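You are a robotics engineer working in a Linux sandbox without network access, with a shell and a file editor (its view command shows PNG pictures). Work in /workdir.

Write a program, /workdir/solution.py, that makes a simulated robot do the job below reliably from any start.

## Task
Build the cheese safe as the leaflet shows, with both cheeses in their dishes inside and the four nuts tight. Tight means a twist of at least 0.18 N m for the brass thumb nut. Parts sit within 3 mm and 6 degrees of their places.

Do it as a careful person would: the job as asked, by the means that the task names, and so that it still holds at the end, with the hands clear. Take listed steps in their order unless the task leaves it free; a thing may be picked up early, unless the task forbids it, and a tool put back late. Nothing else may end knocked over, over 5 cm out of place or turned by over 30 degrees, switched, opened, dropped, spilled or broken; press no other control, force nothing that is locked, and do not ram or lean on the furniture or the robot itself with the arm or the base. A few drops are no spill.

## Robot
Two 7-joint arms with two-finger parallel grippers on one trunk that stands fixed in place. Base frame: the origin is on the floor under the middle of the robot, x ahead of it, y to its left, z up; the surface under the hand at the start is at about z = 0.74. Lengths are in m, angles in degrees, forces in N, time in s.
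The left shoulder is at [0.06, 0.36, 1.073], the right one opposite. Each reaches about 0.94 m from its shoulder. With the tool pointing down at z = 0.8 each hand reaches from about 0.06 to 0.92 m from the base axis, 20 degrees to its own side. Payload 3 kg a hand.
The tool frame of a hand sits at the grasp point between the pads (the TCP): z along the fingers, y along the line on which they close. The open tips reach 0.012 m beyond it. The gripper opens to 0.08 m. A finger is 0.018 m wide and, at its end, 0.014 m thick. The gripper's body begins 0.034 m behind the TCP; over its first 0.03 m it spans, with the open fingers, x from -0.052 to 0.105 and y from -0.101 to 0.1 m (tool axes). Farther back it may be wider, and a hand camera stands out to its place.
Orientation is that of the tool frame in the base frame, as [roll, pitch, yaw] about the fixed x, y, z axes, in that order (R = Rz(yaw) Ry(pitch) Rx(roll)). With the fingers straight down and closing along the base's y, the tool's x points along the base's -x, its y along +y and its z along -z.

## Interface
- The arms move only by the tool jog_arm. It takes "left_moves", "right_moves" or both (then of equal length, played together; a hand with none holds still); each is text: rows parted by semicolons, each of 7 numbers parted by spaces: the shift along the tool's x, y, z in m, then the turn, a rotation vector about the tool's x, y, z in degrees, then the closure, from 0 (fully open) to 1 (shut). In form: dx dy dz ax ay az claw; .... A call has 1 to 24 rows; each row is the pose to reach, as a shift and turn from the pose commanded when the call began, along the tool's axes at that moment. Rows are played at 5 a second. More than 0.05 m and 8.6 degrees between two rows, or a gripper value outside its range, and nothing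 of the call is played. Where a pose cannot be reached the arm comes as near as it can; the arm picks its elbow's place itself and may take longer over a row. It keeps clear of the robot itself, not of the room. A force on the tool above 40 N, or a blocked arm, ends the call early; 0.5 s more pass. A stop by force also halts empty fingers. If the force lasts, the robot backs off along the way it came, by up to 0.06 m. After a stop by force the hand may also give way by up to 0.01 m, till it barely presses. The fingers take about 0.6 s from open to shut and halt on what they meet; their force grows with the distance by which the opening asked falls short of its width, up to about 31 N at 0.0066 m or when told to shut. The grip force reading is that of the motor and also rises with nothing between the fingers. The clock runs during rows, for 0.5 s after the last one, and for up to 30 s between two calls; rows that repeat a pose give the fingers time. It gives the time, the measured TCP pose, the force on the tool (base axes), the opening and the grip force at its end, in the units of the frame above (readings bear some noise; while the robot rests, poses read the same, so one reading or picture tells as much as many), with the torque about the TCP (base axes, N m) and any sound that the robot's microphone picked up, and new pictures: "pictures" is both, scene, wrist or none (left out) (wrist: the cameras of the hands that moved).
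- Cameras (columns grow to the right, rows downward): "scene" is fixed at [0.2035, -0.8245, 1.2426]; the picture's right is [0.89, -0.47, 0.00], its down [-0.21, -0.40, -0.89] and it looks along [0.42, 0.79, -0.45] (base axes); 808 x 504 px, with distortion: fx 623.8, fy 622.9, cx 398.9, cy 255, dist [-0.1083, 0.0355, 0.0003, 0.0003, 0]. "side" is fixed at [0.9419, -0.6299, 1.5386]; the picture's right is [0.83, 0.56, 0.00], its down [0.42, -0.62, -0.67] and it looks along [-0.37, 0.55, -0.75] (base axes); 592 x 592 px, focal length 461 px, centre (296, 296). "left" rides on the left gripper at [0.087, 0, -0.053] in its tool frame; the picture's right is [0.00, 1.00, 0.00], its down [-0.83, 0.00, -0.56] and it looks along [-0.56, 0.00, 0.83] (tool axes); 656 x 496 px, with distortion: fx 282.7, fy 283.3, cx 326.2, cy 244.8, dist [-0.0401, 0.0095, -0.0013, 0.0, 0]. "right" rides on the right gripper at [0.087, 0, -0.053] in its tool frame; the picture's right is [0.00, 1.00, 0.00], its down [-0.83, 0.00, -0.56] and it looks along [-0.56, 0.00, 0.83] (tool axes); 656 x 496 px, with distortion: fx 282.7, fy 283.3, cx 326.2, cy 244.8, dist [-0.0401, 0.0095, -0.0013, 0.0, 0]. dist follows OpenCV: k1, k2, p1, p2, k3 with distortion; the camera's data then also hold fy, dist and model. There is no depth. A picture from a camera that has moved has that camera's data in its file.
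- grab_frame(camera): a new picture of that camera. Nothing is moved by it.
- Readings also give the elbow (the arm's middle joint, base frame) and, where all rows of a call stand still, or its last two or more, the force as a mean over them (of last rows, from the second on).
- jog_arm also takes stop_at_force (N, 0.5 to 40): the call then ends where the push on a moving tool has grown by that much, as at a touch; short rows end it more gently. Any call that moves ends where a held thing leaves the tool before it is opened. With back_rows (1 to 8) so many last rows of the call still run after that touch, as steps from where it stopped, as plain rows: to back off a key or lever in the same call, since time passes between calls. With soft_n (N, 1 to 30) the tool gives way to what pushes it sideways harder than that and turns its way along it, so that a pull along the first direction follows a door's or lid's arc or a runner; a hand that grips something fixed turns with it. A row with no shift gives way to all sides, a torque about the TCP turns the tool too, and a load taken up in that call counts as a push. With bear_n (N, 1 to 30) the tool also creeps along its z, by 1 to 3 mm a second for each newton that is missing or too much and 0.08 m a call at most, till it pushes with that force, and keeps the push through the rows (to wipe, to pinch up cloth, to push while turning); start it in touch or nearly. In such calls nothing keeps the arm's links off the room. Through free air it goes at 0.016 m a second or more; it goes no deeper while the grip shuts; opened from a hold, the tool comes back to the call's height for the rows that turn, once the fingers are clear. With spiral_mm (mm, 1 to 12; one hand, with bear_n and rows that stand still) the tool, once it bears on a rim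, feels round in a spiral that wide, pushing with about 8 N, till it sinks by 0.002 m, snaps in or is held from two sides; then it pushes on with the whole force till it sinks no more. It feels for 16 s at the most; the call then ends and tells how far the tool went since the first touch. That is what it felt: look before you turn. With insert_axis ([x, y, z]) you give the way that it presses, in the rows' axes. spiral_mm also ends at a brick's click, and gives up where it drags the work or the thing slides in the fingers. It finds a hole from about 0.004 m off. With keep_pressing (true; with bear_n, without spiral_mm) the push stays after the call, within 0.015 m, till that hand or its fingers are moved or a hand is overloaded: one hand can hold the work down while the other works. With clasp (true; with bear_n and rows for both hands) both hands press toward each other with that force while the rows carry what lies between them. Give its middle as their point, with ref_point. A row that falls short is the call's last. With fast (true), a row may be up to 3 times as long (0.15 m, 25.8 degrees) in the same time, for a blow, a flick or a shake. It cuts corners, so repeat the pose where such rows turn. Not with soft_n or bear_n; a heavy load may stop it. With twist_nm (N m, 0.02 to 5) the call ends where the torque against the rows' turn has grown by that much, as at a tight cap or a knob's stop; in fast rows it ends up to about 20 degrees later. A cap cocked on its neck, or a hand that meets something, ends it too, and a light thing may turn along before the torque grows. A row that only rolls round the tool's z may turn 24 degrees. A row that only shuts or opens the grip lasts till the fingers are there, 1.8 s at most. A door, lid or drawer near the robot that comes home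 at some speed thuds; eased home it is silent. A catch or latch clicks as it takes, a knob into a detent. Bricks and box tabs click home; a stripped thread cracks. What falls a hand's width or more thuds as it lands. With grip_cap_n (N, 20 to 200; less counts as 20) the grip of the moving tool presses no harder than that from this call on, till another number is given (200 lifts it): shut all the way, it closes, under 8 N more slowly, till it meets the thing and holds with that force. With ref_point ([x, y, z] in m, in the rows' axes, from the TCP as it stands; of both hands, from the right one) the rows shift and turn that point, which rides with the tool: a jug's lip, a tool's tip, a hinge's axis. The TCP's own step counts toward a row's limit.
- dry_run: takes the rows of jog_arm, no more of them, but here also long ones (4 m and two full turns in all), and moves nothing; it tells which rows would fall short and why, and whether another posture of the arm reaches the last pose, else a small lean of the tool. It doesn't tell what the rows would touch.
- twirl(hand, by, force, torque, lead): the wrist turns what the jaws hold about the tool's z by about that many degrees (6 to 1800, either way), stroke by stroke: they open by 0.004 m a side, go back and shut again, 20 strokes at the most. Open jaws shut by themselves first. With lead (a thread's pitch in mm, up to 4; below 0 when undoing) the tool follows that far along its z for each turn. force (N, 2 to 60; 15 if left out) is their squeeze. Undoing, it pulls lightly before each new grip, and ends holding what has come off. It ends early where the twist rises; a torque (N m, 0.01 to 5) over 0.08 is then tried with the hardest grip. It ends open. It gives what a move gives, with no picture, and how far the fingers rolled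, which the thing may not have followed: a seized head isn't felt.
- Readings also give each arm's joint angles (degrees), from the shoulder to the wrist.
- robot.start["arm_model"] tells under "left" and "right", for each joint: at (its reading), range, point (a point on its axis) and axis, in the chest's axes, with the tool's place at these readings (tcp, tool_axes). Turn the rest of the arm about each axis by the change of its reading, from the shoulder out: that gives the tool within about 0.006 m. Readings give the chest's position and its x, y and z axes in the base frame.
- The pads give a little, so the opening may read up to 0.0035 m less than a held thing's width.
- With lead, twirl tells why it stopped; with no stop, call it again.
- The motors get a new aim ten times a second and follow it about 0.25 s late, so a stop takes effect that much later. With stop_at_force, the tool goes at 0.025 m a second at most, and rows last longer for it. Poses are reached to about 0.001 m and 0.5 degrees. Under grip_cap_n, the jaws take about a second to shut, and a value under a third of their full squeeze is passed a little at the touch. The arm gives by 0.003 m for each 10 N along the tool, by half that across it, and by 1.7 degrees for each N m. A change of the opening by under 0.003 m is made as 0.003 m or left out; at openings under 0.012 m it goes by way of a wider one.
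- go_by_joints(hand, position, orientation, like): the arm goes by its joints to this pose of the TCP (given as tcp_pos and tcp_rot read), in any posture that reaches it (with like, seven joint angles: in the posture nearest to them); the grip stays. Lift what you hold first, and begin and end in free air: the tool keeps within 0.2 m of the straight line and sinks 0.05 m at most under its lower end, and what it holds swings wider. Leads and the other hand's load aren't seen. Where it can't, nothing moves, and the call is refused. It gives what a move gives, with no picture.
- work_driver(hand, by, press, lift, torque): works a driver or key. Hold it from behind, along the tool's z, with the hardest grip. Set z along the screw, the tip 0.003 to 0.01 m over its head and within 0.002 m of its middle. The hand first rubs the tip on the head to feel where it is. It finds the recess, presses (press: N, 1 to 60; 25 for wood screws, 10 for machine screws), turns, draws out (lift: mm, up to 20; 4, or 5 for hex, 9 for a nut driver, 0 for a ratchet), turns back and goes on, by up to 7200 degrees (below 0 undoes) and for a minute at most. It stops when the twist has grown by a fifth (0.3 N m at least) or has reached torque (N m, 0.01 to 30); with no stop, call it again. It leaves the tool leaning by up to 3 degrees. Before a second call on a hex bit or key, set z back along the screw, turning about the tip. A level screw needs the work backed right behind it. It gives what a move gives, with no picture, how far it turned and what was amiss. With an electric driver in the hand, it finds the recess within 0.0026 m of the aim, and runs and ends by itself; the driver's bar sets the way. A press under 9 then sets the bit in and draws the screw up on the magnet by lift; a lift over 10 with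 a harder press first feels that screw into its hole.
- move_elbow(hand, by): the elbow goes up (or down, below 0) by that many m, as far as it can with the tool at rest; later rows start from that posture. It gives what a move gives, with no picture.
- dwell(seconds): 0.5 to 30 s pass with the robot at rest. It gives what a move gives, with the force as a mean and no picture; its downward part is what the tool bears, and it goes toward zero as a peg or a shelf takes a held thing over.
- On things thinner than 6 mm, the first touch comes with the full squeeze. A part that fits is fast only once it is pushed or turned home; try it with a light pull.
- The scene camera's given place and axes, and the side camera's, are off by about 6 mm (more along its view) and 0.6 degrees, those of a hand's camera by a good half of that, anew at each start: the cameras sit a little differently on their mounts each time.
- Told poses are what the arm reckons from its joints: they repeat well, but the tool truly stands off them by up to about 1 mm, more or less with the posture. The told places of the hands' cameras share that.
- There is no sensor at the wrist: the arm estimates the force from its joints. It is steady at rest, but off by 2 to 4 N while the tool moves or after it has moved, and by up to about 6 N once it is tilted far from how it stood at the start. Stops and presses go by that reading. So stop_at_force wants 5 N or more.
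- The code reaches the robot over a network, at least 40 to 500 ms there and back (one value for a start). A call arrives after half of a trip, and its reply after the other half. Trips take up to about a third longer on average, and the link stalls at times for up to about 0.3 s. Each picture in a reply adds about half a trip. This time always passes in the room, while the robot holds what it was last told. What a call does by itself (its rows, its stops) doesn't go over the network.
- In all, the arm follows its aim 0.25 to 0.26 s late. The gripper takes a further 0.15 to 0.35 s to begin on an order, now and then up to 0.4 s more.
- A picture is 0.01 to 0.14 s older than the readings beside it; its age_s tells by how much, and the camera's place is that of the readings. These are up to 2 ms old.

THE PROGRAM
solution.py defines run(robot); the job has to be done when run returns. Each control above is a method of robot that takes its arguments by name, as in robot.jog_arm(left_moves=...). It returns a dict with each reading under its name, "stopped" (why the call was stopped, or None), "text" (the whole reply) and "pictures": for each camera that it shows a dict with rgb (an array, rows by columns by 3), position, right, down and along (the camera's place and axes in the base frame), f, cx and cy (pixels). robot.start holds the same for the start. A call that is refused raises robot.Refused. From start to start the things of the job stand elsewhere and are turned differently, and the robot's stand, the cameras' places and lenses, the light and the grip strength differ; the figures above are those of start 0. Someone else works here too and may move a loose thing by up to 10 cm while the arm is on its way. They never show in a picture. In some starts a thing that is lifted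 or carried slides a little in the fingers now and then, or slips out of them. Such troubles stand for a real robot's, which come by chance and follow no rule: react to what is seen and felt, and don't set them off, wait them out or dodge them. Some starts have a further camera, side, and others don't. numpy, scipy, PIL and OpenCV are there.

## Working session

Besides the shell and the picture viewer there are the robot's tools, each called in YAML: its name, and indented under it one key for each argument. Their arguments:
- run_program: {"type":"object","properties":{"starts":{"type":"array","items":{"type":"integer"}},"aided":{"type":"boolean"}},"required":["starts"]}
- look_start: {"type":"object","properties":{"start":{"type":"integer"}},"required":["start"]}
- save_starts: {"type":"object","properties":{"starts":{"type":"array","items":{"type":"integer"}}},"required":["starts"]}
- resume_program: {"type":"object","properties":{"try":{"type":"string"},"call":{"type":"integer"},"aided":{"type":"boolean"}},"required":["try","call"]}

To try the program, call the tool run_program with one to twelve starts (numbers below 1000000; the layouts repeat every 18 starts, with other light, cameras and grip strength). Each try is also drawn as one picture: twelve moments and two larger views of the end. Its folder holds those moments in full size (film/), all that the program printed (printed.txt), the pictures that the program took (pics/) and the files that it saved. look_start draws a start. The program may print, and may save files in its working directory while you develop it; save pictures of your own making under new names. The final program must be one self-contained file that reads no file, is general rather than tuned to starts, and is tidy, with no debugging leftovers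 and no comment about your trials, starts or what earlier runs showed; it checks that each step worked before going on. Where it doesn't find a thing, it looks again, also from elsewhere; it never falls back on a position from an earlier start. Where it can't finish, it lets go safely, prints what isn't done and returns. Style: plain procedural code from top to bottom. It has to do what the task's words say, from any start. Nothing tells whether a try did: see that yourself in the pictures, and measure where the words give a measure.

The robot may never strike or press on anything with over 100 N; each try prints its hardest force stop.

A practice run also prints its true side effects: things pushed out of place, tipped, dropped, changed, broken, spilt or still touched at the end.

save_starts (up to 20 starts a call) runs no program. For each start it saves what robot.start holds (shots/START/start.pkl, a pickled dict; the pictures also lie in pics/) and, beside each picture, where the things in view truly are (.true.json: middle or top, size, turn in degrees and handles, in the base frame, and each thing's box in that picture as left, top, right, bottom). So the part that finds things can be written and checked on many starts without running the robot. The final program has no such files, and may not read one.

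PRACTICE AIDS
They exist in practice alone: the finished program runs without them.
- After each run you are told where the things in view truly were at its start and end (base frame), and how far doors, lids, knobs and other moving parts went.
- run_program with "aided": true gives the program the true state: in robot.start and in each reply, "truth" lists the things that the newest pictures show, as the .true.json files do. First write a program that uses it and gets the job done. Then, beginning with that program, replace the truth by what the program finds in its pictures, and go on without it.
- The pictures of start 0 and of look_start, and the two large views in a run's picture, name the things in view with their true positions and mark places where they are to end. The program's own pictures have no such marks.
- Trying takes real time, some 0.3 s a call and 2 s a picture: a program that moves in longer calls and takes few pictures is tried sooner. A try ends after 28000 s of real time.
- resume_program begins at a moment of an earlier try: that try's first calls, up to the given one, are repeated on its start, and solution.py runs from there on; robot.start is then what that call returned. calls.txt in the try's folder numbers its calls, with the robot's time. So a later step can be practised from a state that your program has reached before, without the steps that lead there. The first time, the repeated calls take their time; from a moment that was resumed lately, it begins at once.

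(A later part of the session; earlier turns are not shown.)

```bash
cd /workdir && cat src/c_vision.py src/d_shapes.py
```

```text
# ---------------------------------------------------------------- pictures

def camera_pose(picture):
    pose = pose_of(picture["position"])
    pose[:3, :3] = Rotation.from_matrix(np.stack([picture[axis] for axis in ("right", "down", "along")], 1)).as_matrix()
    return pose


def view_of(name, picture):
    view = {"name": name, "rgb": cv2.GaussianBlur(picture["rgb"].astype(np.float32), (0, 0), 0.7) * now["balance"][name],
            "focal": np.array([picture["f"], picture.get("fy", picture["f"])]),
            "centre": np.array([picture["cx"], picture["cy"]]), "dist": picture.get("dist", np.zeros(5)),
            "told": camera_pose(picture), "solids": []}
    if name in HANDS:
        frame, half = tool(name), width(name) / 2
        view["tool"] = frame
        view["solids"] = [box(frame, (-0.022, -0.105, -0.11), (0.022, 0.105, -0.033))]
        for flip in (frame, frame @ pose_of((0, 0, 0), 180)):
            view["solids"] += [box(flip, (-0.009, half, -0.01), (0.009, half + 0.016, 0.012)),
                               box(flip, (-0.01, half + 0.004, -0.018), (0.01, half + 0.021, -0.004)),
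                               box(flip, (-0.011, half + 0.004, -0.036), (0.011, half + 0.028, -0.016))]
    return view


def look(name):
    return view_of(name, now["robot"].grab_frame(camera=name)["pictures"][name])


def eye_of(view):
    return view["tool"] @ now["mount"][view["name"]] if "tool" in view else view["told"]


def project(view, eye, points):
    """Pixels of the points, and whether they lie in the picture."""
    local = apply(inverse(eye), points)
    flat = local[..., :2] / np.maximum(local[..., 2:], 1e-3)
    x, y = flat[..., 0], flat[..., 1]
    k1, k2, p1, p2, _ = view["dist"]
    r2 = x * x + y * y
    radial = 1 + k1 * r2 + k2 * r2 * r2
    bent = np.stack([x * radial + 2 * p1 * x * y + p2 * (r2 + 2 * x * x),
                     y * radial + p1 * (r2 + 2 * y * y) + 2 * p2 * x * y], -1)
    pixels = np.clip(bent * view["focal"] + view["centre"], -5000, 5000)
    inside = (pixels > 3).all(-1) & (pixels < np.array(view["rgb"].shape[1::-1]) - 4).all(-1)
    return pixels, inside & (local[..., 2] > 0.02) & (r2 < 3)


def sample(view, pixels, method=cv2.INTER_LINEAR):
    """Colours at a two-dimensional array of pixels."""
    return cv2.remap(view["rgb"], pixels.astype(np.float32), None, method, borderMode=cv2.BORDER_REPLICATE)


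def colours_at(view, points):
    """Colours at a two-dimensional array of points, and which of these points lie in the picture."""
    pixels, inside = project(view, eye_of(view), points)
    return sample(view, pixels), inside


def greenness(colours):
    """1 on the kit's green paint, 0 on wood, brass and white."""
    red, green = colours[..., 0], colours[..., 1]
    return np.clip((green - red) / (green + red + 10) / 0.08, 0, 1)


def paleness(colours):
    """1 on white, grey and green, 0 on wood, brass and cheese."""
    return np.clip((colours[..., 2] / (colours[..., 0] + 3) - 0.56) / 0.14, 0, 1)


def woodness(colours):
    return (np.abs(colours / (colours[..., :1] + 1) - WOOD)[..., 1:] < (0.08, 0.11)).all(-1)


# ---------------------------------------------------------------- fitting outlines to pictures
# An outline is an array with a row for each point: place, direction along it, direction out of it, colour change.

def edge(start, end, out, change, count):
    start, end = np.array(start, float), np.array(end, float)
    points = start + (np.arange(count)[:, None] + 0.5) / count * (end - start)
    return np.hstack([points, np.tile(np.r_[unit(end - start), out, change], (count, 1))])


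def ring(centre, radius, change, count):
    angles = np.arange(count) * 2 * np.pi / count
    out = np.stack([np.cos(angles), np.sin(angles), 0 * angles], 1)
    return np.hstack([centre + radius * out, np.cross(UP, out), out, np.tile(change, (count, 1))])


def facing(outline, eye):
    return ((eye - outline[:, :3]) * outline[:, 6:9]).sum(1) > 0


def flanks(eye, centre, radius, low, high, change, count):
    """The two sides of an upright cylinder as the eye sees them."""
    toward = (eye - (*centre, 0)) * (1, 1, 0)
    distance = np.linalg.norm(toward)
    if distance < 1.5 * radius + 0.2 * (eye[2] - high):
        return np.zeros((0, 12))
    toward, cosine = toward / distance, radius / distance
    outs = [cosine * toward + sign * np.sqrt(1 - cosine ** 2) * np.cross(UP, toward) for sign in (1, -1)]
    return np.vstack([edge((*centre, low) + radius * out, (*centre, high) + radius * out, out, change, count)
                      for out in outs])


def block(eye, low, high, change, spacing, inner=ANY):
    """The edges of a box that the eye sees: its contour with the given change, the others with the inner one."""
    corners, parts = np.array([low, high], float), []
    for axis, ends in itertools.product(range(3), itertools.product((0, 1), repeat=2)):
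        across = [(axis + 1) % 3, (axis + 2) % 3]
        start, end, out = corners[0].copy(), corners[1].copy(), np.zeros(3)
        start[across] = end[across] = corners[ends, across]
        out[across] = np.array(ends) * 2 - 1
        seen = ((eye - start) * out)[across] > 0
        if seen.any():
            count = max(3, int((end[axis] - start[axis]) / spacing))
            trim = 0.001 * np.eye(3)[axis]
            parts.append(edge(start + trim, end - trim, out, inner if seen.all() else change, count))
    return np.vstack(parts)


def placed(pose, outline):
    turn = pose[:3, :3].T
    return np.hstack([apply(pose, outline[:, :3]), outline[:, 3:6] @ turn, outline[:, 6:9] @ turn, outline[:, 9:]])


def seen_outline(view, eye, shape, pose, solids):
    """The points of the outline that the view shows, their pixels and their outward normals there."""
    outline = shape(apply(inverse(pose), eye[:3, 3]))
    world = placed(pose, outline)
    pixels, inside = project(view, eye, world[:, :3])
    inside &= ~hidden(eye[:3, 3], world[:, :3], view["solids"] + list(solids), 0.001)
    outline, world, pixels = outline[inside], world[inside], pixels[inside]
    normals = unit(project(view, eye, world[:, :3] + 1e-4 * world[:, 3:6])[0] - pixels)[:, ::-1] * (1, -1)
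    outward = ((project(view, eye, world[:, :3] + 1e-4 * world[:, 6:9])[0] - pixels) * normals).sum(1)
    return outline, pixels, normals * np.where(outward < 0, -1, 1)[:, None]


def edge_strength(steps, changes):
    return np.where(changes.any(-1), (steps * changes).sum(-1), np.linalg.norm(steps, axis=-1))


def scan(views, shape, poses, shifts, solids=()):
    """Of all the poses with all the shifts, the one at which most of the outline lies on edges."""
    scores = np.zeros((len(poses), len(shifts)))
    for view, (index, pose) in itertools.product(views, enumerate(poses)):
        eye = eye_of(view)
        outline, _, normals = seen_outline(view, eye, shape, pose, solids)
        if len(outline):
            pixels = project(view, eye, apply(pose, outline[:, :3]) + shifts[:, None])[0]
            inner, outer = (sample(view, pixels + out * normals) for out in (-1.3, 1.3))
            strength = edge_strength(inner - outer, outline[:, 9:]) / (3 + 0.06 * outer.mean(-1))
            scores[index] += np.tanh(np.maximum(strength, 0) ** 2).sum(1) / np.sqrt(len(outline))
    index, shift = np.unravel_index(np.argmax(scores), scores.shape)
    return shifted(poses[index], shifts[shift])


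def match_edges(view, eye, shape, pose, reach, solids):
    """Looks across each point of the outline for its edge. Returns points, pixels found, normals and found flags."""
    outline, pixels, normals = seen_outline(view, eye, shape, pose, solids)
    if not len(outline):
        return outline[:, :3], pixels, normals, np.zeros(0, bool)
    offsets = np.arange(-reach - 1, reach + 1.01, 0.5)
    spots = pixels[:, None] + offsets[None, :, None] * normals[:, None]
    sideways = normals[:, None, ::-1] * (1, -1)
    profiles = sum(sample(view, spots + step * sideways, cv2.INTER_CUBIC) for step in (-1, 0, 1)) / 3
    strength = edge_strength(profiles[:, :-2] - profiles[:, 2:], outline[:, None, 9:])
    before, middle, after = strength[:, :-2], strength[:, 1:-1], strength[:, 2:]
    offsets = offsets[2:-2]
    peaks = (middle >= before) & (middle >= after) & (middle > 1.0 + 0.015 * profiles[:, 2:-2].mean(2))
    best = np.argmax(peaks * np.sqrt(np.abs(middle)) * np.exp(-0.5 * (offsets / reach) ** 2), 1)
    before, middle, after, found = (values[np.arange(len(best)), best] for values in (before, middle, after, peaks))
    offset = offsets[best] + found * 0.25 * (before - after) / np.minimum(before - 2 * middle + after, -1e-6)
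    return outline[:, :3], pixels + offset[:, None] * normals, normals, found


def fit(views, shape, pose, doubt, reaches=(8, 4, 2, 1.5), solids=(), calibrate=False):
    """Moves the pose till the shape's outline lies on the edges in the views.

    doubt tells how far the pose may be off: x, y, z in m, then roll, pitch, yaw in degrees. With calibrate, the
    camera's place on its hand is corrected as well. Returns the pose and the share of the outline that was found.
    """
    doubt = np.r_[doubt[:3], np.radians(doubt[3:]), np.array([0.005] * 3 + [0.01] * 3) * calibrate]
    free = np.flatnonzero(doubt)
    eyes = [eye_of(view) for view in views]
    state = np.zeros(12)

    def misses(guess):
        return np.concatenate([
            ((project(view, eye @ nudge(guess[6:]), apply(pose @ nudge(guess[:6]), points))[0] - pixels) * normals).sum(1)
            for view, eye, (points, pixels, normals, _) in zip(views, eyes, matches)])

    for reach in reaches:
        matches = [match_edges(view, eye @ nudge(state[6:]), shape, pose @ nudge(state[:6]), reach, solids)
                   for view, eye in zip(views, eyes)]
        found = np.concatenate([match[3] for match in matches])
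        if found.sum() < 8:
            return pose, 0.0
        errors = misses(state)
        slopes = np.stack([(misses(state + 1e-5 * np.eye(12)[index]) - errors) / 1e-5 for index in free], 1)
        step = np.zeros(len(free))
        for scale in np.geomspace(reach, max(0.35, reach / 6), 8):
            weights = found / (1 + ((errors + slopes @ step) / scale) ** 2) ** 2
            step = -np.linalg.solve(slopes.T @ (slopes * weights[:, None]) + np.diag(doubt[free] ** -2.0),
                                    slopes.T @ (weights * errors) + state[free] / doubt[free] ** 2)
        state[free] += step
    if calibrate:
        now["mount"][views[0]["name"]] = now["mount"][views[0]["name"]] @ nudge(state[6:])
    return pose @ nudge(state[:6]), float(np.mean(found & (np.abs(misses(state)) < 0.8)))


# ---------------------------------------------------------------- the parts' outlines and bodies
# The base counts from the middle of its underside, with x along the dishes. Every other part counts from the middle
# of its top (the roof from that of its plate, with x along the handle). A post's grooves face its x and y.

def base_outline(eye):
    parts = []
    for sign in (1, -1):
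        rim = ring((sign * DISH_RADIUS, 0, DISH_RIM), DISH_RADIUS, WHITE, 48)
        parts.append(rim[np.abs(rim[:, 0]) > 0.004])
    for quarter in range(4):
        turn = pose_of((0, 0, 0), 90 * quarter)
        local = apply(inverse(turn), eye)
        side = [edge((PLATE_HALF, -0.097, PLATE_TOP), (PLATE_HALF, 0.097, PLATE_TOP), (1, 0, 0),
                     DARK if local[0] < PLATE_HALF else LIGHT, 24),
                flanks(local, (ROD_OFFSET, ROD_OFFSET), ROD_RADIUS, ROD_TOP - 0.014, ROD_TOP - 0.002, GREY, 6)]
        parts.append(placed(turn, np.vstack(side)))
    return np.vstack(parts)


def post_outline(eye):
    outline = block(eye, (-POST_HALF, -POST_HALF, -POST_LENGTH), (POST_HALF, POST_HALF, 0), GREEN, 0.0015)
    upright = np.abs(outline[:, 5]) > 0.5
    beside_groove = np.abs(outline[:, :2]).min(1) > 0.0055
    return outline[np.where(upright, np.arange(len(outline)) % 4 == 0, beside_groove)]


def panel_outline(eye, change=GREEN):
    low, high = (-PANEL_HALF, -PANEL_THICK / 2, -PANEL_HEIGHT), (PANEL_HALF, PANEL_THICK / 2, 0)
    outline = block(eye, low, high, change, 0.004)
    return np.vstack([outline] + [outline[np.abs(outline[:, 4]) > 0.5]] * 2)


def board_outline(eye):
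    return panel_outline(eye, ANY)


def roof_outline(eye):
    parts = [block(eye, (-ROOF_HALF, -ROOF_HALF, -ROOF_THICK), (ROOF_HALF, ROOF_HALF, 0), GREEN, 0.006, LIGHT)]
    for x, y in itertools.product((ROD_OFFSET, -ROD_OFFSET), repeat=2):
        parts.append(ring((x, y, 0), ROOF_HOLE, DARK, 10))
    outline = np.vstack(parts)
    half = np.array([HANDLE_HALF - 0.0015, HANDLE_THICK / 2 - 0.0003, 0])
    handle = block(eye, -half, half + HANDLE_HEIGHT * UP, NOT_GREEN, 0.003)
    return np.vstack([outline[~hidden(eye, outline[:, :3], body("roof", np.eye(4))[1:], 0.001)],
                      handle[handle[:, 9:].any(1)]])


def cheese_outline(eye):
    """The contour of a cylinder with rounded edges."""
    outline = ring((0, 0, 0), CHEESE_RADIUS - CHEESE_ROUND, ANY, 60)
    out = outline[:, 6:9]
    near = ((eye - outline[:, :3]) * out).sum(1) > CHEESE_ROUND
    outline[:, 2] = np.where(near, CHEESE_ROUND - CHEESE_HEIGHT, -CHEESE_ROUND)
    sight = eye - outline[:, :3]
    slope = (np.arctan2(sight[:, 2], (sight * out).sum(1))
             - np.arccos(CHEESE_ROUND / np.hypot(sight[:, 2], (sight * out).sum(1))))
    outline[:, 6:9] = np.cos(slope)[:, None] * out + np.sin(slope)[:, None] * UP
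    outline[:, :3] += CHEESE_ROUND * outline[:, 6:9]
    return np.vstack([outline, flanks(eye, (0, 0), CHEESE_RADIUS, CHEESE_ROUND - CHEESE_HEIGHT, -CHEESE_ROUND, ANY, 6)])


def nut_outline(eye):
    foot = ring((0, 0, -NUT_HEIGHT), NUT_RADIUS, ANY, 32)
    return np.vstack([ring((0, 0, 0), NUT_RADIUS, ANY, 40), foot[facing(foot, eye)], ring((0, 0, 0), NUT_HOLE, DARK, 12),
                      flanks(eye, (0, 0), NUT_RADIUS, -NUT_HEIGHT, 0, ANY, 6)])


OUTLINES = {"base": base_outline, "post": post_outline, "panel": panel_outline, "board": board_outline,
            "roof": roof_outline, "cheese": cheese_outline, "nut": nut_outline}
HEIGHTS = {"post": POST_LENGTH, "panel": PANEL_HEIGHT, "board": PANEL_HEIGHT, "roof": ROOF_THICK,
           "cheese": CHEESE_HEIGHT, "nut": NUT_HEIGHT}
HALVES = {"post": (POST_HALF, POST_HALF), "panel": (PANEL_HALF, PANEL_THICK / 2), "board": (PANEL_HALF, PANEL_THICK / 2),
          "roof": (ROOF_HALF, ROOF_HALF), "cheese": (CHEESE_RADIUS, CHEESE_RADIUS), "nut": (NUT_RADIUS, NUT_RADIUS)}


def body(kind, pose):
    """The boxes that a part fills."""
    if kind == "base":
        rods = [box(pose @ pose_of((x, y, 0)), (-ROD_RADIUS, -ROD_RADIUS, 0), (ROD_RADIUS, ROD_RADIUS, ROD_TOP))
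                for x, y in itertools.product((ROD_OFFSET, -ROD_OFFSET), repeat=2)]
        return [box(pose, (-PLATE_HALF, -PLATE_HALF, 0), (PLATE_HALF, PLATE_HALF, PLATE_TOP))] + rods
    if kind == "safe":
        return [box(pose, (-ROOF_HALF, -ROOF_HALF, 0), (ROOF_HALF, ROOF_HALF, ROD_TOP + 0.004))]
    if kind == "leaflet":
        sheet = pose @ nudge(np.radians([0, 0, 0, -LEAFLET_LEAN, 0, 0]))
        return [box(sheet, (-LEAFLET_HALF, 0, 0), (LEAFLET_HALF, 0.02, LEAFLET_HEIGHT)),
                box(pose, (-LEAFLET_HALF, 0, 0), (LEAFLET_HALF, 0.21, 0.005)),
                box(pose, (-LEAFLET_HALF, 0.1, 0), (LEAFLET_HALF, 0.21, 0.15))]
    x, y = HALVES[kind]
    boxes = [box(pose, (-x, -y, -HEIGHTS[kind]), (x, y, 0))]
    if kind == "roof":
        boxes.append(box(pose, (-HANDLE_HALF, -HANDLE_THICK / 2, 0), (HANDLE_HALF, HANDLE_THICK / 2, HANDLE_HEIGHT)))
    return boxes
```

```bash
cd /workdir && cat src/e_search.py src/f_survey.py
```

```text
# ---------------------------------------------------------------- finding things on the table

TOPS = {"base": 0.0, "leaflet": 0.0, "post": HOLDER_FLOOR + POST_LENGTH, "panel": HOLDER_FLOOR + PANEL_HEIGHT,
        "board": HOLDER_FLOOR + PANEL_HEIGHT, "roof": ROOF_THICK, "cheese": CHEESE_HEIGHT, "nut": NUT_HEIGHT}
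WORKSPACE = ((0.2, -0.75), (1.1, 0.75))
CELL = 0.002


def grid_over(area):
    xs, ys = (np.arange(low, high, CELL) for low, high in zip(*area))
    return np.stack(np.meshgrid(xs, ys, [TABLE], indexing="ij"), -1)[:, :, 0]


def plan_view(view, grid, height, solids=()):
    """The view as it falls on a level plane, and how much it is worth at each place there."""
    points, eye = grid + height * UP, eye_of(view)[:3, 3]
    colours, inside = colours_at(view, points)
    behind = hidden(eye, points[::3, ::3], view["solids"] + list(solids), 0.002)
    behind = ndimage.binary_dilation(behind).repeat(3, 0).repeat(3, 1)[:grid.shape[0], :grid.shape[1]]
    rays = points - eye
    steep = np.maximum(0, -unit(rays)[..., 2] - 0.3)
    return colours, (inside & ~behind) * steep / np.maximum(np.linalg.norm(rays, axis=-1), 0.3)


def blend(views, grid, height, measure, solids=()):
    """The mean over the views of some measure of their plan views."""
    total, worth = 0.0, 0.05
    for view in views:
        colours, weight = plan_view(view, grid, height, solids)
        total, worth = total + measure(colours) * weight, worth + weight
    return (total / worth).astype(np.float32)


def stencil(size, angle=0.0):
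    """Coordinates of the cells around a place, along axes turned by the angle."""
    x, y = np.meshgrid(*[np.arange(-round(size / CELL), round(size / CELL) + 1) * CELL] * 2, indexing="ij")
    cos, sin = np.cos(np.radians(angle)), np.sin(np.radians(angle))
    return cos * x + sin * y, cos * y - sin * x


def correlate(picture, weights):
    return cv2.filter2D(picture.astype(np.float32), -1, weights.astype(np.float32), borderType=cv2.BORDER_CONSTANT)


def stand_out(picture, inside, around):
    return correlate(picture, inside / inside.sum() - around / around.sum())


def roundness(colours, radius):
    """How much of a circle of this radius shows around each place."""
    logs = np.log(colours + 10)
    dx, dy = (cv2.Sobel(logs, cv2.CV_32F, *order) / 8 for order in ((0, 1), (1, 0)))
    power = (dx * dx + dy * dy).sum(2) + 0.03 ** 2
    x, y = stencil(radius + 2 * CELL)
    band = np.exp(-0.5 * ((np.hypot(x, y) - radius) / (0.6 * CELL)) ** 2)
    doubled = 2 * np.arctan2(y, x)
    return (correlate((dx * dx - dy * dy).sum(2) / power, band * np.cos(doubled))
            + correlate(2 * (dx * dy).sum(2) / power, band * np.sin(doubled))) / band.sum()


def nut_likeness(colours):
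    radius = np.hypot(*stencil(NUT_RADIUS))
    hole = -stand_out(np.log(colours.sum(2) + 30), radius < 0.003, (radius > 0.006) & (radius < 0.011))
    return roundness(colours, NUT_RADIUS) * (0.6 + np.clip(hole, 0, 0.6)) * (1 - greenness(colours))


def cheese_likeness(colours):
    radius = np.hypot(*stencil(CHEESE_RADIUS))
    inside = (radius < 0.018) / (radius < 0.018).sum()
    yellow = (paleness(colours) < 0.3) & (colours[..., 1] > 0.72 * colours[..., 0])
    return roundness(colours, CHEESE_RADIUS - 0.001) * correlate(yellow, inside)


def pattern(kind, angle):
    """The cells that the part covers when seen from above, and those around it."""
    u, v = stencil({"post": 0.04, "leaflet": 0.27}.get(kind, 0.17), angle)
    along, across = np.abs(u), np.abs(v)
    square = np.maximum(along, across)
    if kind == "base":
        dish = np.hypot(along - DISH_RADIUS, across)
        return dish < DISH_RADIUS - 0.002, (dish > DISH_RADIUS + 0.004) & (square < 0.08)
    if kind == "panel":
        return ((along < PANEL_HALF) & (across < 0.003),
                (along < PANEL_HALF + 0.02) & (across < 0.022) & ((across > 0.009) | (along > PANEL_HALF + 0.003)))
    if kind == "leaflet":
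        return ((along < LEAFLET_HALF) & (v > 0) & (v < 0.03),
                (along < LEAFLET_HALF + 0.05) & (v > -0.015) & (v < np.where(along > LEAFLET_HALF + 0.005, 0.03, -0.003)))
    half = HALVES[kind][0]
    return square < half, (square > half + 0.004) & (square < half + 0.016)


def likeness(kind, views, grid, solids):
    """Maps of how well the part matches at each place, one for each turn of it that is tried."""
    if kind in ("nut", "cheese"):
        return [(0, blend(views, grid, TOPS[kind], nut_likeness if kind == "nut" else cheese_likeness, solids))]
    if kind == "base":
        picture = blend(views, grid, DISH_RIM, lambda colours: paleness(colours) * (1 - greenness(colours)))
    elif kind == "leaflet":
        picture = blend(views, grid, 0.0, paleness, solids)
    elif kind == "post":
        picture = np.min([blend(views, grid, TOPS[kind] - drop, greenness) for drop in (0.002, 0.04, 0.08)], 0)
    else:
        picture = blend(views, grid, TOPS[kind] - 0.002, greenness)
    period, step = {"base": (180, 6), "leaflet": (360, 4), "roof": (90, 3), "post": (90, 15), "panel": (180, 3)}[kind]
    return ((angle, stand_out(picture, *pattern(kind, angle))) for angle in range(0, period, step))


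def search(kind, views, count, area=WORKSPACE, solids=()):
    """The places most like the part, outside the given boxes, as pairs of likeness and pose."""
    grid = grid_over(area)
    scores, angles = np.zeros(grid.shape[:2]), np.zeros(grid.shape[:2])
    for angle, score in likeness(kind, views, grid, solids):
        angles[score > scores] = angle
        scores = np.maximum(scores, score)
    scores[floor_distance(solids, grid) < 0.005] = 0
    places = []
    for _ in range(count):
        best = np.unravel_index(np.argmax(scores), scores.shape)
        pose = pose_of(grid[best] + TOPS[kind] * UP, angles[best])
        places.append((float(scores[best]), pose))
        scores[floor_distance(body(kind, pose), grid) < 0.02] = 0
    return places


def standing(kind, views, pose, solids=(), span=0.008):
    """Fits a part that stands at its height within the span of the pose given."""
    step = {"nut": 0, "cheese": 0, "post": 3}.get(kind, 1)
    turns = [pose @ pose_of((0, 0, 0), turn) for turn in np.unique(step * np.arange(-2, 3))]
    shifts = np.array([(x, y, 0) for x, y in itertools.product(np.linspace(-span, span, 17), repeat=2)])
    pose = scan(views, OUTLINES[kind], turns, shifts, solids)
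    return fit(views, OUTLINES[kind], pose, (0.002, 0.002, 0, 0, 0, step), (3, 2, 1.5), solids)


def handle_along_x(views, roof):
    """The roof's pose, turned so that x runs along its handle."""
    bar = np.array([[(x, 0, HANDLE_HEIGHT) for x in np.linspace(-0.025, 0.025, 11)]])
    turns = [roof, roof @ pose_of((0, 0, 0), 90)]
    return min(turns, key=lambda turn: sum((greenness(colours) * inside).sum() for colours, inside in
                                           (colours_at(view, apply(turn, bar)) for view in views)))


def grooves_along_xy(view, post):
    """The post's pose, turned so that its grooves face x and y, and how clearly they show."""
    def patch(x, y):
        spots = np.array([[(x + dx, y + dy, 0) for dx in (-0.001, 0, 0.001) for dy in (-0.001, 0, 0.001)]])
        return np.log(colours_at(view, apply(post, spots))[0][0] + 10)

    paint = np.median(np.vstack([patch(x, y) for x in (-0.009, 0.009) for y in (-0.009, 0.009)]), 0)
    odd = [np.abs(patch(x, y) - paint).mean() for x, y in ((0.009, 0), (0, 0.009), (-0.009, 0), (0, -0.009))]
    along_x, along_y = odd[0] - odd[2], odd[1] - odd[3]
    yaw = np.degrees(np.arctan2(np.sign(along_y), np.sign(along_x))) - 45
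    return post @ pose_of((0, 0, 0), yaw), min(abs(along_x), abs(along_y))


def board_beside(views, panels):
    """The back board stands in the rack's last slot, at one end of the row of gauze panels."""
    first = panels[0]
    offsets = [apply(inverse(first), panel[:3, 3])[1] for panel in panels]
    ends = [first @ pose_of((0, y, 0)) for y in (min(offsets) - PANEL_PITCH, max(offsets) + PANEL_PITCH)]
    solids = [solid for panel in panels for solid in body("panel", panel)]
    shares = [standing("board", views, end, solids, 0.002)[1] for end in ends]
    return ends[int(np.argmax(shares))]


def row_of(poses):
    """The place on the table in the middle of a row of parts, with x along the row."""
    ends = max(itertools.combinations(poses, 2), key=lambda pair: gap(*pair))
    way = ends[1][:3, 3] - ends[0][:3, 3]
    return pose_of((*(ends[0][:2, 3] + way[:2] / 2), TABLE), np.degrees(np.arctan2(way[1], way[0])))


def holder(poses, length, breadth, height):
    """The box of a stand, around the row of parts in it."""
    return box(row_of(poses), (-length / 2, -breadth / 2, 0), (length / 2, breadth / 2, height))


def table_margin(views, solids):
    """A map of how far each place lies inside the table's edge."""
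    grid = grid_over(WORKSPACE)
    top = (blend(views, grid, 0.0, woodness) > 0.4) | (floor_distance(solids, grid) < 0.03)
    top = ndimage.binary_fill_holes(ndimage.binary_opening(ndimage.binary_closing(top, iterations=4), iterations=8))
    return ndimage.distance_transform_edt(top) * CELL


def margin_at(points):
    cells = ((np.asarray(points)[..., :2] - WORKSPACE[0]) / CELL).round().astype(int)
    cells = np.clip(cells, 0, np.array(now["margin"].shape) - 1)
    return now["margin"][cells[..., 0], cells[..., 1]]


# ---------------------------------------------------------------- the first look around

KIT = (("roof", 1), ("post", 4), ("panel", 3), ("cheese", 2), ("nut", 4))
LEAST_LIKENESS = {"base": 0.5, "leaflet": 0.6, "roof": 0.6, "post": 0.55, "panel": 0.55, "cheese": 0.35, "nut": 0.45}
# Places from which both hands look at the table: x, y on their own side, height over the table, yaw, tilt.
LOOKOUTS = ((0.74, 0.3, 0.38, 0, -15), (0.42, 0.36, 0.41, 0, -20), (0.6, 0.22, 0.36, -50, -10),
            (0.72, 0.36, 0.33, -110, -10), (0.45, 0.3, 0.34, 40, -10))


def parts(kind=None, done=None):
    return [part for part in now["parts"] if kind in (None, part["kind"]) and done in (None, part["done"])]


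def obstacles(*but):
    """The boxes of everything on the table but the parts given."""
    others = [part for part in parts() if not any(part is one for one in but)]
    return now["fixtures"] + body("base", now["base"]) + [solid for part in others
                                                          for solid in body(part["kind"], part["pose"])]


def look_around(index):
    x, y, height, yaw, tilt = LOOKOUTS[index]
    for hand in HANDS:
        if tool(hand)[1, 3] * SIDE[hand] < 0.1:
            move(hand, raised(tool(hand), TRAVEL_HEIGHT), rest_pose(hand))
    goals = {hand: tool_pose((x, y * SIDE[hand], TABLE + height), yaw * SIDE[hand], tilt) for hand in HANDS}
    move_both({hand: within_reach(hand, goal) for hand, goal in goals.items()}, settle=1)
    return [look(hand) for hand in HANDS]


def balance_colours(views):
    grid = grid_over(((0.4, -0.45), (0.85, 0.45)))[::4, ::4]
    for hand in HANDS:
        own = [view for view in views if view["name"] == hand]
        colours = np.vstack([colours[weight > 0] for colours, weight in (plan_view(view, grid, 0.0) for view in own)])
        now["balance"][hand] = (WOOD / np.median((colours + 1) / (colours[:, :1] + 1), 0)).astype(np.float32)
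        for view in own:
            view["rgb"] *= now["balance"][hand]


def find_base(views):
    fits = [standing("base", views, pose, span=0.01) for score, pose in search("base", views, 3)
            if score > LEAST_LIKENESS["base"]]
    return max(fits, key=lambda result: result[1])[0] if fits else None


def calibrate(hand):
    """Finds where the hand's camera really sits, by turning it over the base."""
    views = []
    centre = now["base"][:3, 3]
    for turn, height in ((40, 0.215), (-40, 0.33), (-120, 0.215)):
        goal = within_reach(hand, tool_pose(centre + height * UP, bearing(hand, centre) + turn * SIDE[hand]), 0.03)
        (move if views else travel)(hand, goal, settle=1)
        views.append(look(hand))
    mount = now["mount"][hand]
    pose, share = fit(views, base_outline, now["base"], (0.01, 0.01, 0, 0, 0, 3), (12, 8, 5, 3, 2, 1.5), calibrate=True)
    if share < 0.6:
        now["mount"][hand] = mount
        return None
    now["base"] = pose
    return views


def find_parts(views):
    """Lists the kit's parts and what else stands in the way. Returns whether all of the kit was found."""
    now["parts"], now["fixtures"] = [], []
    score, leaflet = search("leaflet", views, 1, solids=obstacles())[0]
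    if score > LEAST_LIKENESS["leaflet"]:
        now["fixtures"] += body("leaflet", leaflet)
    for kind, count in KIT:
        solids = obstacles()
        poses = [pose for score, pose in search(kind, views, count, solids=solids) if score > LEAST_LIKENESS[kind]]
        if len(poses) < count:
            print("Not all found yet:", kind)
            return False
        if kind == "post":
            poses = [pose_of(pose[:3, 3], yaw_of(row_of(poses))) for pose in poses]
        poses = [standing(kind, views, pose, solids)[0] for pose in poses]
        if kind == "roof":
            poses = [handle_along_x(views, poses[0])]
        now["parts"] += [{"kind": kind, "pose": pose, "done": False} for pose in poses]
        if kind == "post":
            now["fixtures"].append(holder(poses, 3 * POST_PITCH + 0.06, 0.054, HOLDER_FLOOR))
        if kind == "panel":
            board = board_beside(views, poses)
            now["parts"].append({"kind": "board", "pose": board, "done": False})
            now["fixtures"].append(holder(poses + [board], 3 * PANEL_PITCH + 0.05, 0.19, 0.035))
    now["margin"] = table_margin(views, obstacles())
    return True


def survey(start):
    """Finds the base, calibrates both hand cameras on it and finds the parts. Looks from more places if need be."""
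    views = [view_of(hand, start["pictures"][hand]) for hand in HANDS] + look_around(0) + look_around(1)
    balance_colours(views)
    waiting = list(HANDS)
    for index in range(2, len(LOOKOUTS) + 1):
        if waiting:
            now["base"] = find_base(views[-6:])
        while waiting and now["base"] is not None:
            close = calibrate(waiting[0])
            if close is None:
                break
            views += close
            waiting.pop(0)
        if not waiting and find_parts(views):
            return True
        if index < len(LOOKOUTS):
            views += look_around(index)
    return False
```

```bash
cd /workdir && cat src/g_plan.py src/h_handle.py src/z_run.py dev/tail.py dev/off.py dev/ed.py
```

```text
# ---------------------------------------------------------------- choosing how to hold a part

# For each kind: how far under its top the TCP goes, and the turn after which the part looks the same.
GRIP_DEPTH = {"cheese": 0.014, "post": 0.005, "panel": 0.008, "board": 0.008, "roof": -0.016, "nut": 0.001}
SYMMETRY = {"cheese": 15, "post": 360, "panel": 180, "board": 180, "roof": 180, "nut": 15}
TILTS = (0, 12, -12, 24, -24, 34, -34, 44, -44)


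def grips(kind):
    """The ways to hold a part: the tool's yaw, tilt and pose in the part's frame, and the width between the pads."""
    if kind in ("cheese", "nut"):
        widths = {yaw: 2 * HALVES[kind][0] for yaw in range(0, 360, 15)}
    elif kind == "post":
        widths = {yaw: 2 * POST_HALF for yaw in range(0, 360, 90)}
    elif kind == "roof":
        widths = {0: HANDLE_THICK, 180: HANDLE_THICK, 90: 2 * HANDLE_HALF, 270: 2 * HANDLE_HALF}
    else:
        widths = {0: PANEL_THICK, 180: PANEL_THICK}
    return [{"yaw": yaw, "tilt": tilt, "width": across, "opening": min(OPEN, across + (0.016 if kind == "post" else 0.025)),
             "pose": tool_pose((0, 0, 0.002 * (tilt != 0) - GRIP_DEPTH[kind]), yaw, tilt)}
            for yaw, across in widths.items() for tilt in TILTS]


def arm_balls(hand, pose, opening):
    """Fingers, hand, camera, wrist and forearm as balls: their middles and their radii."""
    balls = [(0, sign * (opening / 2 + out), z, radius) for sign in (1, -1)
             for out, z, radius in ((0.007, 0.002, 0.009), (0.011, -0.012, 0.011), (0.015, -0.026, 0.013))]
    balls += [(0, y, z, 0.024) for y in np.linspace(-0.08, 0.08, 9) for z in (-0.058, -0.09)]
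    balls += [(-0.034, 0, -0.056, 0.022), (0.091, 0, -0.067, 0.024), (0.055, 0, -0.09, 0.02), (0, 0, -0.135, 0.05),
              (0, 0, -0.185, 0.07), (0, 0, -0.24, 0.065)]
    balls = np.array(balls)
    wrist, elbow, _ = arm_joints(hand, pose)
    aside = unit(np.cross(wrist - now["shoulder"][hand], UP))
    arm = [wrist + share * (elbow - wrist) + out * aside for share in (0, 0.2, 0.4, 0.7) for out in (0, 0.07)]
    return np.vstack([apply(pose, balls[:, :3]), arm]), np.r_[balls[:, 3], [0.06] * len(arm)]


def clearances(hand, poses, openings, solids):
    """How far each of the arm's balls is from the table and the boxes, at each pose."""
    middles, radii = (np.array(values) for values in zip(*map(arm_balls, [hand] * len(poses), poses, openings)))
    return np.min([middles[..., 2] - TABLE] + [box_distance(solid, middles) for solid in solids], 0) - radii


def pose_costs(hand, poses, openings, solids, lift):
    """How awkward each pose is; infinite where the arm can't be there and lift from there, or would touch something."""
    clear = clearances(hand, poses, openings, solids)
    spare = np.array([min(spare_reach(hand, pose), spare_reach(hand, shifted(pose, lift * UP))) for pose in poses])
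    turn = np.abs([wrist_turn(hand, pose) for pose in poses])
    costs = (np.clip(1 - clear / 0.025, 0, 1) ** 2).sum(1) + (turn / 120) ** 4 + np.clip(1 - spare / 0.03, 0, 1) ** 2
    costs += [max(0.0, -pose[1, 3] * SIDE[hand]) * 4 for pose in poses]
    return np.where((clear.min(1) > 0.002) & (spare > 0.006) & (turn < 140), costs, np.inf)


def best_grips(hand, kind, poses, solids, lift, upright=False):
    """For each distinct way to hold the part, the cheapest of the poses and grips: cost, pose, grip."""
    pairs = [(pose, grip) for pose in poses for grip in grips(kind) if not (upright and grip["tilt"])]
    costs = pose_costs(hand, [pose @ grip["pose"] for pose, grip in pairs], [grip["opening"] for _, grip in pairs],
                       solids, lift)
    best = {}
    for cost, (pose, grip) in zip(costs, pairs):
        key = (grip["yaw"] % SYMMETRY[kind], grip["tilt"])
        cost += (0.5 + abs(grip["tilt"]) / 20) * (grip["tilt"] != 0) + 1.0 * (grip["width"] > 0.06)
        if cost < best.get(key, (np.inf,))[0]:
            best[key] = cost, pose, grip
    return best


def plan_for(part, targets, upright=False, solids=None):
    """The best hand and grip to carry the part to one of the targets, or None."""
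    kind, plans = part["kind"], []
    solids = obstacles(part) if solids is None else solids
    for hand in HANDS:
        picks = best_grips(hand, kind, [part["pose"]], solids, 0.08, upright)
        puts = best_grips(hand, kind, targets, solids, 0.13 if kind in ("post", "panel", "board") else 0.05,
                          upright) if picks else {}
        for key in picks.keys() & puts.keys():
            (pick_cost, _, grip), (put_cost, target, turned) = picks[key], puts[key]
            plans.append({"cost": pick_cost + put_cost, "hand": hand, "grip": grip,
                          "target": target @ pose_of((0, 0, 0), turned["yaw"] - grip["yaw"])})
    return min(plans, key=lambda plan: plan["cost"], default=None)


def seats(kind):
    """Where the parts of a kind belong, in the base's frame."""
    quarters = [pose_of((0, 0, 0), 90 * quarter) for quarter in range(4)]
    if kind == "cheese":
        return [pose_of((sign * DISH_RADIUS, 0, DISH_FLOOR + CHEESE_HEIGHT)) for sign in (1, -1)]
    if kind == "post":
        return [turn @ pose_of((-ROD_OFFSET, -ROD_OFFSET, PLATE_TOP + POST_LENGTH)) for turn in quarters]
    if kind == "roof":
        return [pose_of((0, 0, ROOF_TOP))]
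    if kind == "nut":
        return [turn @ pose_of((ROD_OFFSET, ROD_OFFSET, ROOF_TOP + NUT_HEIGHT)) for turn in quarters]
    return [turn @ pose_of((0, ROD_OFFSET, SILL_TOP + PANEL_HEIGHT)) for turn in quarters[::2 if kind == "board" else 1]]


def free_seats(kind):
    taken = [part["pose"] for part in parts(done=True) if HALVES[part["kind"]] == HALVES[kind]]
    return [now["base"] @ seat for seat in seats(kind) if all(gap(now["base"] @ seat, pose) > 0.02 for pose in taken)]


# ---------------------------------------------------------------- taking and putting

HOVER = 0.05
TOUCH = 8.0


def bodies(group):
    return [solid for part in group for solid in body(part["kind"], part["pose"])]


def safe_outline(eye):
    """The base and the posts on it."""
    outlines = [base_outline(eye)]
    for part in parts("post", True) + parts("roof", True):
        seat = inverse(now["base"]) @ part["pose"]
        outlines.append(placed(seat, OUTLINES[part["kind"]](apply(inverse(seat), eye))))
    return np.vstack(outlines)


def move_safe(pose):
    for part in parts(done=True):
        part["pose"] = pose @ inverse(now["base"]) @ part["pose"]
    now["base"] = pose


def find_safe(view, solids=()):
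    solids = [(frame, half - 0.0025) for frame, half in bodies(parts(done=True))] + list(solids)
    level = pose_of((*now["base"][:2, 3], TABLE), yaw_of(now["base"]))
    pose, share = fit([view], safe_outline, level, (0.004, 0.004, 0.001, 0, 0, 2), (6, 3, 2, 1.5), solids)
    if share > 0.4:
        move_safe(pose)
    return share > 0.4


def in_hand(view, kind, held):
    """The pose of the held part in the tool's frame."""
    def outline(eye):
        return placed(held, OUTLINES[kind](apply(inverse(held), eye)))

    turn = 0 if kind in ("nut", "cheese") else 0.5
    pose, share = fit([view], outline, view["tool"], (0.002, 0.0005, 0.002, turn, 2, turn), (8, 4, 2, 1.5))
    return inverse(view["tool"]) @ pose @ held, share


def over_safe(hand, goal, height):
    """The tool at this height, turned as at the goal, where its camera sees all of the safe."""
    pose = raised(goal, height)
    eye, aim = apply(pose, now["mount"][hand][:3, 3]), pose[:3, :3] @ (-0.38, 0, 0.92)
    seen = eye + aim * (TABLE + 0.06 - eye[2]) / aim[2]
    return within_reach(hand, shifted(pose, (now["base"][:3, 3] - seen) * (1, 1, 0)))


def lower(hand, goal, contacts):
    """Goes straight down to the goal, slowly around the heights over it at which a touch may come."""
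    path, height = [], tool(hand)[2, 3] - goal[2, 3]
    while height > 0:
        slow = any(-0.006 < height - contact < 0.008 for contact in contacts)
        height = max(0.0, height - (0.002 if slow else 0.005))
        path.append(shifted(goal, height * UP))
    return play({hand: path}, stop_at_force=TOUCH)


def find_again(part, hand):
    """Looks for a part that has left its place, first from over that place and then from the lookouts."""
    kind, centre, views = part["kind"], part["pose"][:3, 3], []
    now["opening"][hand] = OPEN
    for turn in (0, -80):
        goal = tool_pose((*centre[:2], TABLE + 0.32), bearing(hand, centre) + turn * SIDE[hand])
        travel(hand, within_reach(hand, goal), settle=1)
        views.append(look(hand))
    area = centre[:2] - 0.32, centre[:2] + 0.32
    for index in range(len(LOOKOUTS)):
        for score, pose in search(kind, views, 2, area, obstacles(part)):
            pose, share = standing(kind, views, pose, obstacles(part))
            print("again", score, share, pose[:3, 3] * 1000)
            if score > LEAST_LIKENESS[kind] and share > 0.4:
                part["pose"] = handle_along_x(views, pose) if kind == "roof" else pose
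                return True
        views, area = views + look_around(index), WORKSPACE
    return False


def take(part, targets):
    """Picks the part up. Returns the plan for it, or None."""
    kind = part["kind"]
    for _ in range(8):
        plan = plan_for(part, targets, kind == "nut")
        if plan is None:
            return None
        hand, grip = plan["hand"], plan["grip"]
        now["opening"][hand] = OPEN
        travel(hand, shifted(part["pose"] @ grip["pose"], HOVER * UP), settle=1)
        view = look(hand)
        pose, share = standing(kind, [view], part["pose"], obstacles(part))
        if share < 0.5:
            if not find_again(part, hand):
                return None
            continue
        if kind == "post":
            pose, clearness = grooves_along_xy(view, pose)
            print("grooves", clearness)
        turned = abs(wrap(yaw_of(pose) - yaw_of(part["pose"])))
        part["pose"] = pose
        if turned > 20:
            continue
        goal = pose @ grip["pose"]
        now["opening"][hand] = grip["opening"]
        move(hand, shifted(goal, 0.025 * UP), settle=2)
        if not lower(hand, goal, ()):
            continue
        set_fingers(hand, 0.0, grip_cap_n=20 if kind == "cheese" else 200)
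        print("width", width(hand), grip["width"], force(hand))
        plan["held"] = inverse(grip["pose"])
        if (abs(width(hand) - grip["width"]) < 0.004 and move(hand, shifted(goal, 0.03 * UP), stride=0.01)
                and move(hand, within_reach(hand, raised(goal, TRAVEL_HEIGHT)))):
            return plan
        set_fingers(hand, grip["opening"])
        move(hand, raised(tool(hand), goal[2, 3] + HOVER))
    return None


def put(part, plan):
    kind, hand, held = part["kind"], plan["hand"], plan["held"]
    seat = inverse(now["base"]) @ plan["target"]
    entry = {"cheese": DISH_RIM, "panel": PLATE_TOP + POST_LENGTH, "board": PLATE_TOP + POST_LENGTH}.get(kind, ROD_TOP)
    entry -= seat[2, 3] - HEIGHTS[kind]
    goal = plan["target"] @ inverse(held)
    high = goal[2, 3] + ROD_TOP - (seat[2, 3] - HEIGHTS[kind]) + 0.025
    travel(hand, raised(goal, high + 0.01) if kind in ("nut", "roof") else over_safe(hand, goal, high), settle=1)
    view = look(hand)
    held, share = in_hand(view, kind, held)
    if kind != "roof":
        find_safe(view, body(kind, tool(hand) @ held))
    goal = now["base"] @ seat @ inverse(held)
    move(hand, raised(goal, high), shifted(goal, (entry + 0.012) * UP), settle=1)
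    ok = lower(hand, shifted(goal, -0.001 * UP), (entry, 0.004))
    print(kind, "put", ok, (tool(hand) - goal)[:3, 3] * 1000, force(hand))
    if kind == "nut":
        return
    set_fingers(hand, plan["grip"]["opening"])
    move(hand, shifted(goal, 0.03 * UP), stride=0.015)
    now["opening"][hand] = OPEN
    move(hand, raised(goal, TABLE + ROD_TOP + 0.05), over_safe(hand, goal, TABLE + 0.25), settle=1)
    view = look(hand)
    part["pose"] = now["base"] @ seat
    find_safe(view, body(kind, part["pose"]))
    pose, share = fit([view], OUTLINES[kind], now["base"] @ seat, (0.002, 0.002, 0.002, 0, 0, 0 if kind == "cheese" else 2),
                      solids=bodies(parts(done=True)))
    print(kind, "sits", share, (inverse(now["base"] @ seat) @ pose)[:3, 3] * 1000, yaw_of(inverse(now["base"] @ seat) @ pose))
    part["pose"], part["done"] = now["base"] @ seat, True


def begin(robot):
    start = robot.start
    now.update(robot=robot, reply=start, opening={hand: OPEN for hand in HANDS}, parts=[], fixtures=[])
    now["balance"] = {hand: np.ones(3, np.float32) for hand in HANDS}
    now["shoulder"] = {hand: np.add(start["arm_model"][hand]["point"][0], start["chest position"]) for hand in HANDS}
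    now["mount"] = {hand: inverse(tool(hand)) @ camera_pose(start["pictures"][hand]) for hand in HANDS}


def run(robot):
    begin(robot)
    survey(robot.start)
    for kind in ("cheese", "post", "board", "panel", "roof"):
        for part in parts(kind):
            put(part, take(part, free_seats(kind)))


# ===== dev tail =====
import pickle, copy, sys, time as _time
np.set_printoptions(precision=2, suppress=True, linewidth=200)
DEV = {'n': 0, 'views': 0}
class Spy:
    def __init__(s, r): s._r = r; s.start = r.start; s.Refused = r.Refused
    def __getattr__(s, name):
        f = getattr(s._r, name)
        def g(**k):
            DEV['n'] += 1
            r = f(**k)
            if r.get('stopped'): print('   [%d] %s STOPPED: %s' % (DEV['n'], name, r['stopped']))
            elif name not in ('jog_arm', 'grab_frame'): print('   [%d] %s %s: %s' % (DEV['n'], name, k, r['text'].split('\n')[0][:400]))
            elif name == 'jog_arm' and not r['text'].startswith('time'): print('   [%d] text: %s' % (DEV['n'], r['text'].split('\n')[0][:300]))
            if 'truth' in r: DEV['truth'] = r['truth']
            return r
        return g
def state():
    return copy.deepcopy({k: v for k, v in now.items() if k not in ('robot', 'reply', 'margin')})
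_look = look
def look(name):
    v = _look(name); DEV['views'] += 1
    d = dict(v); d['rgb'] = v['rgb'].astype(np.float16); d['now'] = state(); d['call'] = DEV['n']; d['truth'] = DEV.get('truth')
    d['caller'] = sys._getframe(1).f_code.co_name
    L = sys._getframe(1).f_locals
    d['locals'] = copy.deepcopy({k: L[k] for k in ('kind', 'held', 'seat', 'part', 'plan') if k in L})
    pickle.dump(d, open('v%03d.pkl' % DEV['n'], 'wb'))
    return v
_fit = fit
def fit(views, shape, pose, doubt, *a, **k):
    p, q = _fit(views, shape, pose, doubt, *a, **k)
    if len(views) == 1 or k.get('calibrate'):
        d = inverse(pose) @ p
        print('   [%d] fit %s/%s share %.2f d %s rot %s' % (DEV['n'], sys._getframe(1).f_code.co_name, getattr(shape, '__name__', ''), q, d[:3, 3] * 1e3, Rotation.from_matrix(d[:3, :3]).as_rotvec(degrees=True)))
    return p, q
def checkpoint(label=''):
    d = state(); d['margin'] = now.get('margin'); d['n'] = DEV['n']
    if d['margin'] is not None: d['margin'] = d['margin'].astype(np.float16)
    pickle.dump(d, open('cp%03d.pkl' % DEV['n'], 'wb')); print('CHECKPOINT %d %s t=%.0f' % (DEV['n'], label, now['reply']['time']))
_take = take
def take(part, *a, **k):
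    checkpoint('take ' + part['kind']); plan = _take(part, *a, **k)
    if plan: print('  plan', plan['hand'], plan['grip']['yaw'], plan['grip']['tilt'], round(plan['cost'], 1))
    return plan
def restore(robot, d):
    DEV['n'] = d.pop('n'); now.update(d); now['robot'] = robot; now['reply'] = robot.start
_run = run
def run(robot):
    robot = Spy(robot)
    if 'RESUME' in globals():
        import base64, zlib
        restore(robot, pickle.loads(zlib.decompress(base64.b64decode(RESUME)))); resumed(robot)
    else:
        _run(robot)
    print('END t=%.0f calls %d views %d' % (now['reply']['time'], DEV['n'], DEV['views']))
import sys,glob,pickle,numpy as np,cv2,time
np.set_printoptions(precision=4,suppress=True,linewidth=170)
for f in sorted(glob.glob('/workdir/src/*.py')): exec(compile(open(f).read(),f,'exec'),globals())
def load(f):
    d=pickle.load(open(f,'rb'))
    for v in d['views']+d['cal']['left']+d['cal']['right']: v['rgb']=v['rgb'].astype(np.float32)
    now['mount']=dict(d['mount']); now['shoulder']=d['shoulder']; return d
def tr(truth,name): return [t for t in truth if name in t['name']]
def draw(view,shape,pose,solids=(),scale=2,im=None,reach=1.5):
    if im is None: im=cv2.resize((255*(np.clip(view['rgb'][:,:,::-1],0,255)/255.)**0.75).astype(np.uint8),None,fx=scale,fy=scale,interpolation=cv2.INTER_CUBIC)
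    eye=eye_of(view); pts,pix,nn,ok=match_edges(view,eye,shape,pose,reach,solids); uv=project(view,eye,apply(pose,pts))[0]
    for a,b,o in zip(uv,pix,ok):
        cv2.circle(im,tuple(np.round((a+.5)*scale-.5).astype(int)),1,(0,255,0) if o and np.linalg.norm(a-b)<.8 else (0,0,255),-1)
    return im
def calib(d):
    t=tr(d['truth'],'base')[0]; b=pose_of((*t['centre'][:2],TABLE),t['yaw'])
    for h in HANDS:
        m0=now['mount'][h].copy()
        p,q=fit(d['cal'][h],base_outline,b,(.01,.01,0,0,0,3),(12,8,5,3,2,1.5),calibrate=True)
        d['cal_'+h]=(p,q,(now['mount'][h]-m0)[:3,3]*1e3)
    return p
def lv(f):
    """loads a logged view and the state that went with it"""
    v=pickle.load(open(f,'rb')); v['rgb']=v['rgb'].astype(np.float32); now.update(v['now']); L=v['locals']
    if 'part' in L:
        same=[p for p in now['parts'] if np.allclose(p['pose'],L['part']['pose'])]
        if same: L['part']=same[0]
    return v
def sheet(ims,nc,f='/workdir/dev/v.png'):
    H=max(i.shape[0] for i in ims); W=max(i.shape[1] for i in ims)
    ims=[cv2.copyMakeBorder(i,0,H-i.shape[0],0,W-i.shape[1],0) for i in ims]
    while len(ims)%nc: ims.append(np.zeros_like(ims[0]))
    cv2.imwrite(f,np.vstack([np.hstack(ims[i:i+nc]) for i in range(0,len(ims),nc)]))
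def crop(im,v,p,r,scale=2):
    c=((project(v,eye_of(v),np.array(p)[None])[0][0]+.5)*scale).astype(int); r=np.broadcast_to(r,2)*scale
    im=cv2.copyMakeBorder(im,r[1],r[1],r[0],r[0],0); c=np.clip(c,0,[im.shape[1]-2*r[0],im.shape[0]-2*r[1]]); return im[c[1]:c[1]+2*r[1],c[0]:c[0]+2*r[0]]
def sub(p,a,b):
    p='/workdir/src/'+p; s=open(p).read(); assert s.count(a)==1,(p,a,s.count(a)); open(p,'w').write(s.replace(a,b))
def cut(p,a,b,new):
    """replaces from the start of a up to (not including) b; b None = to the end"""
    p='/workdir/src/'+p; s=open(p).read(); i=s.index(a); j=len(s) if b is None else s.index(b,i+1); open(p,'w').write(s[:i]+new+s[j:])
```

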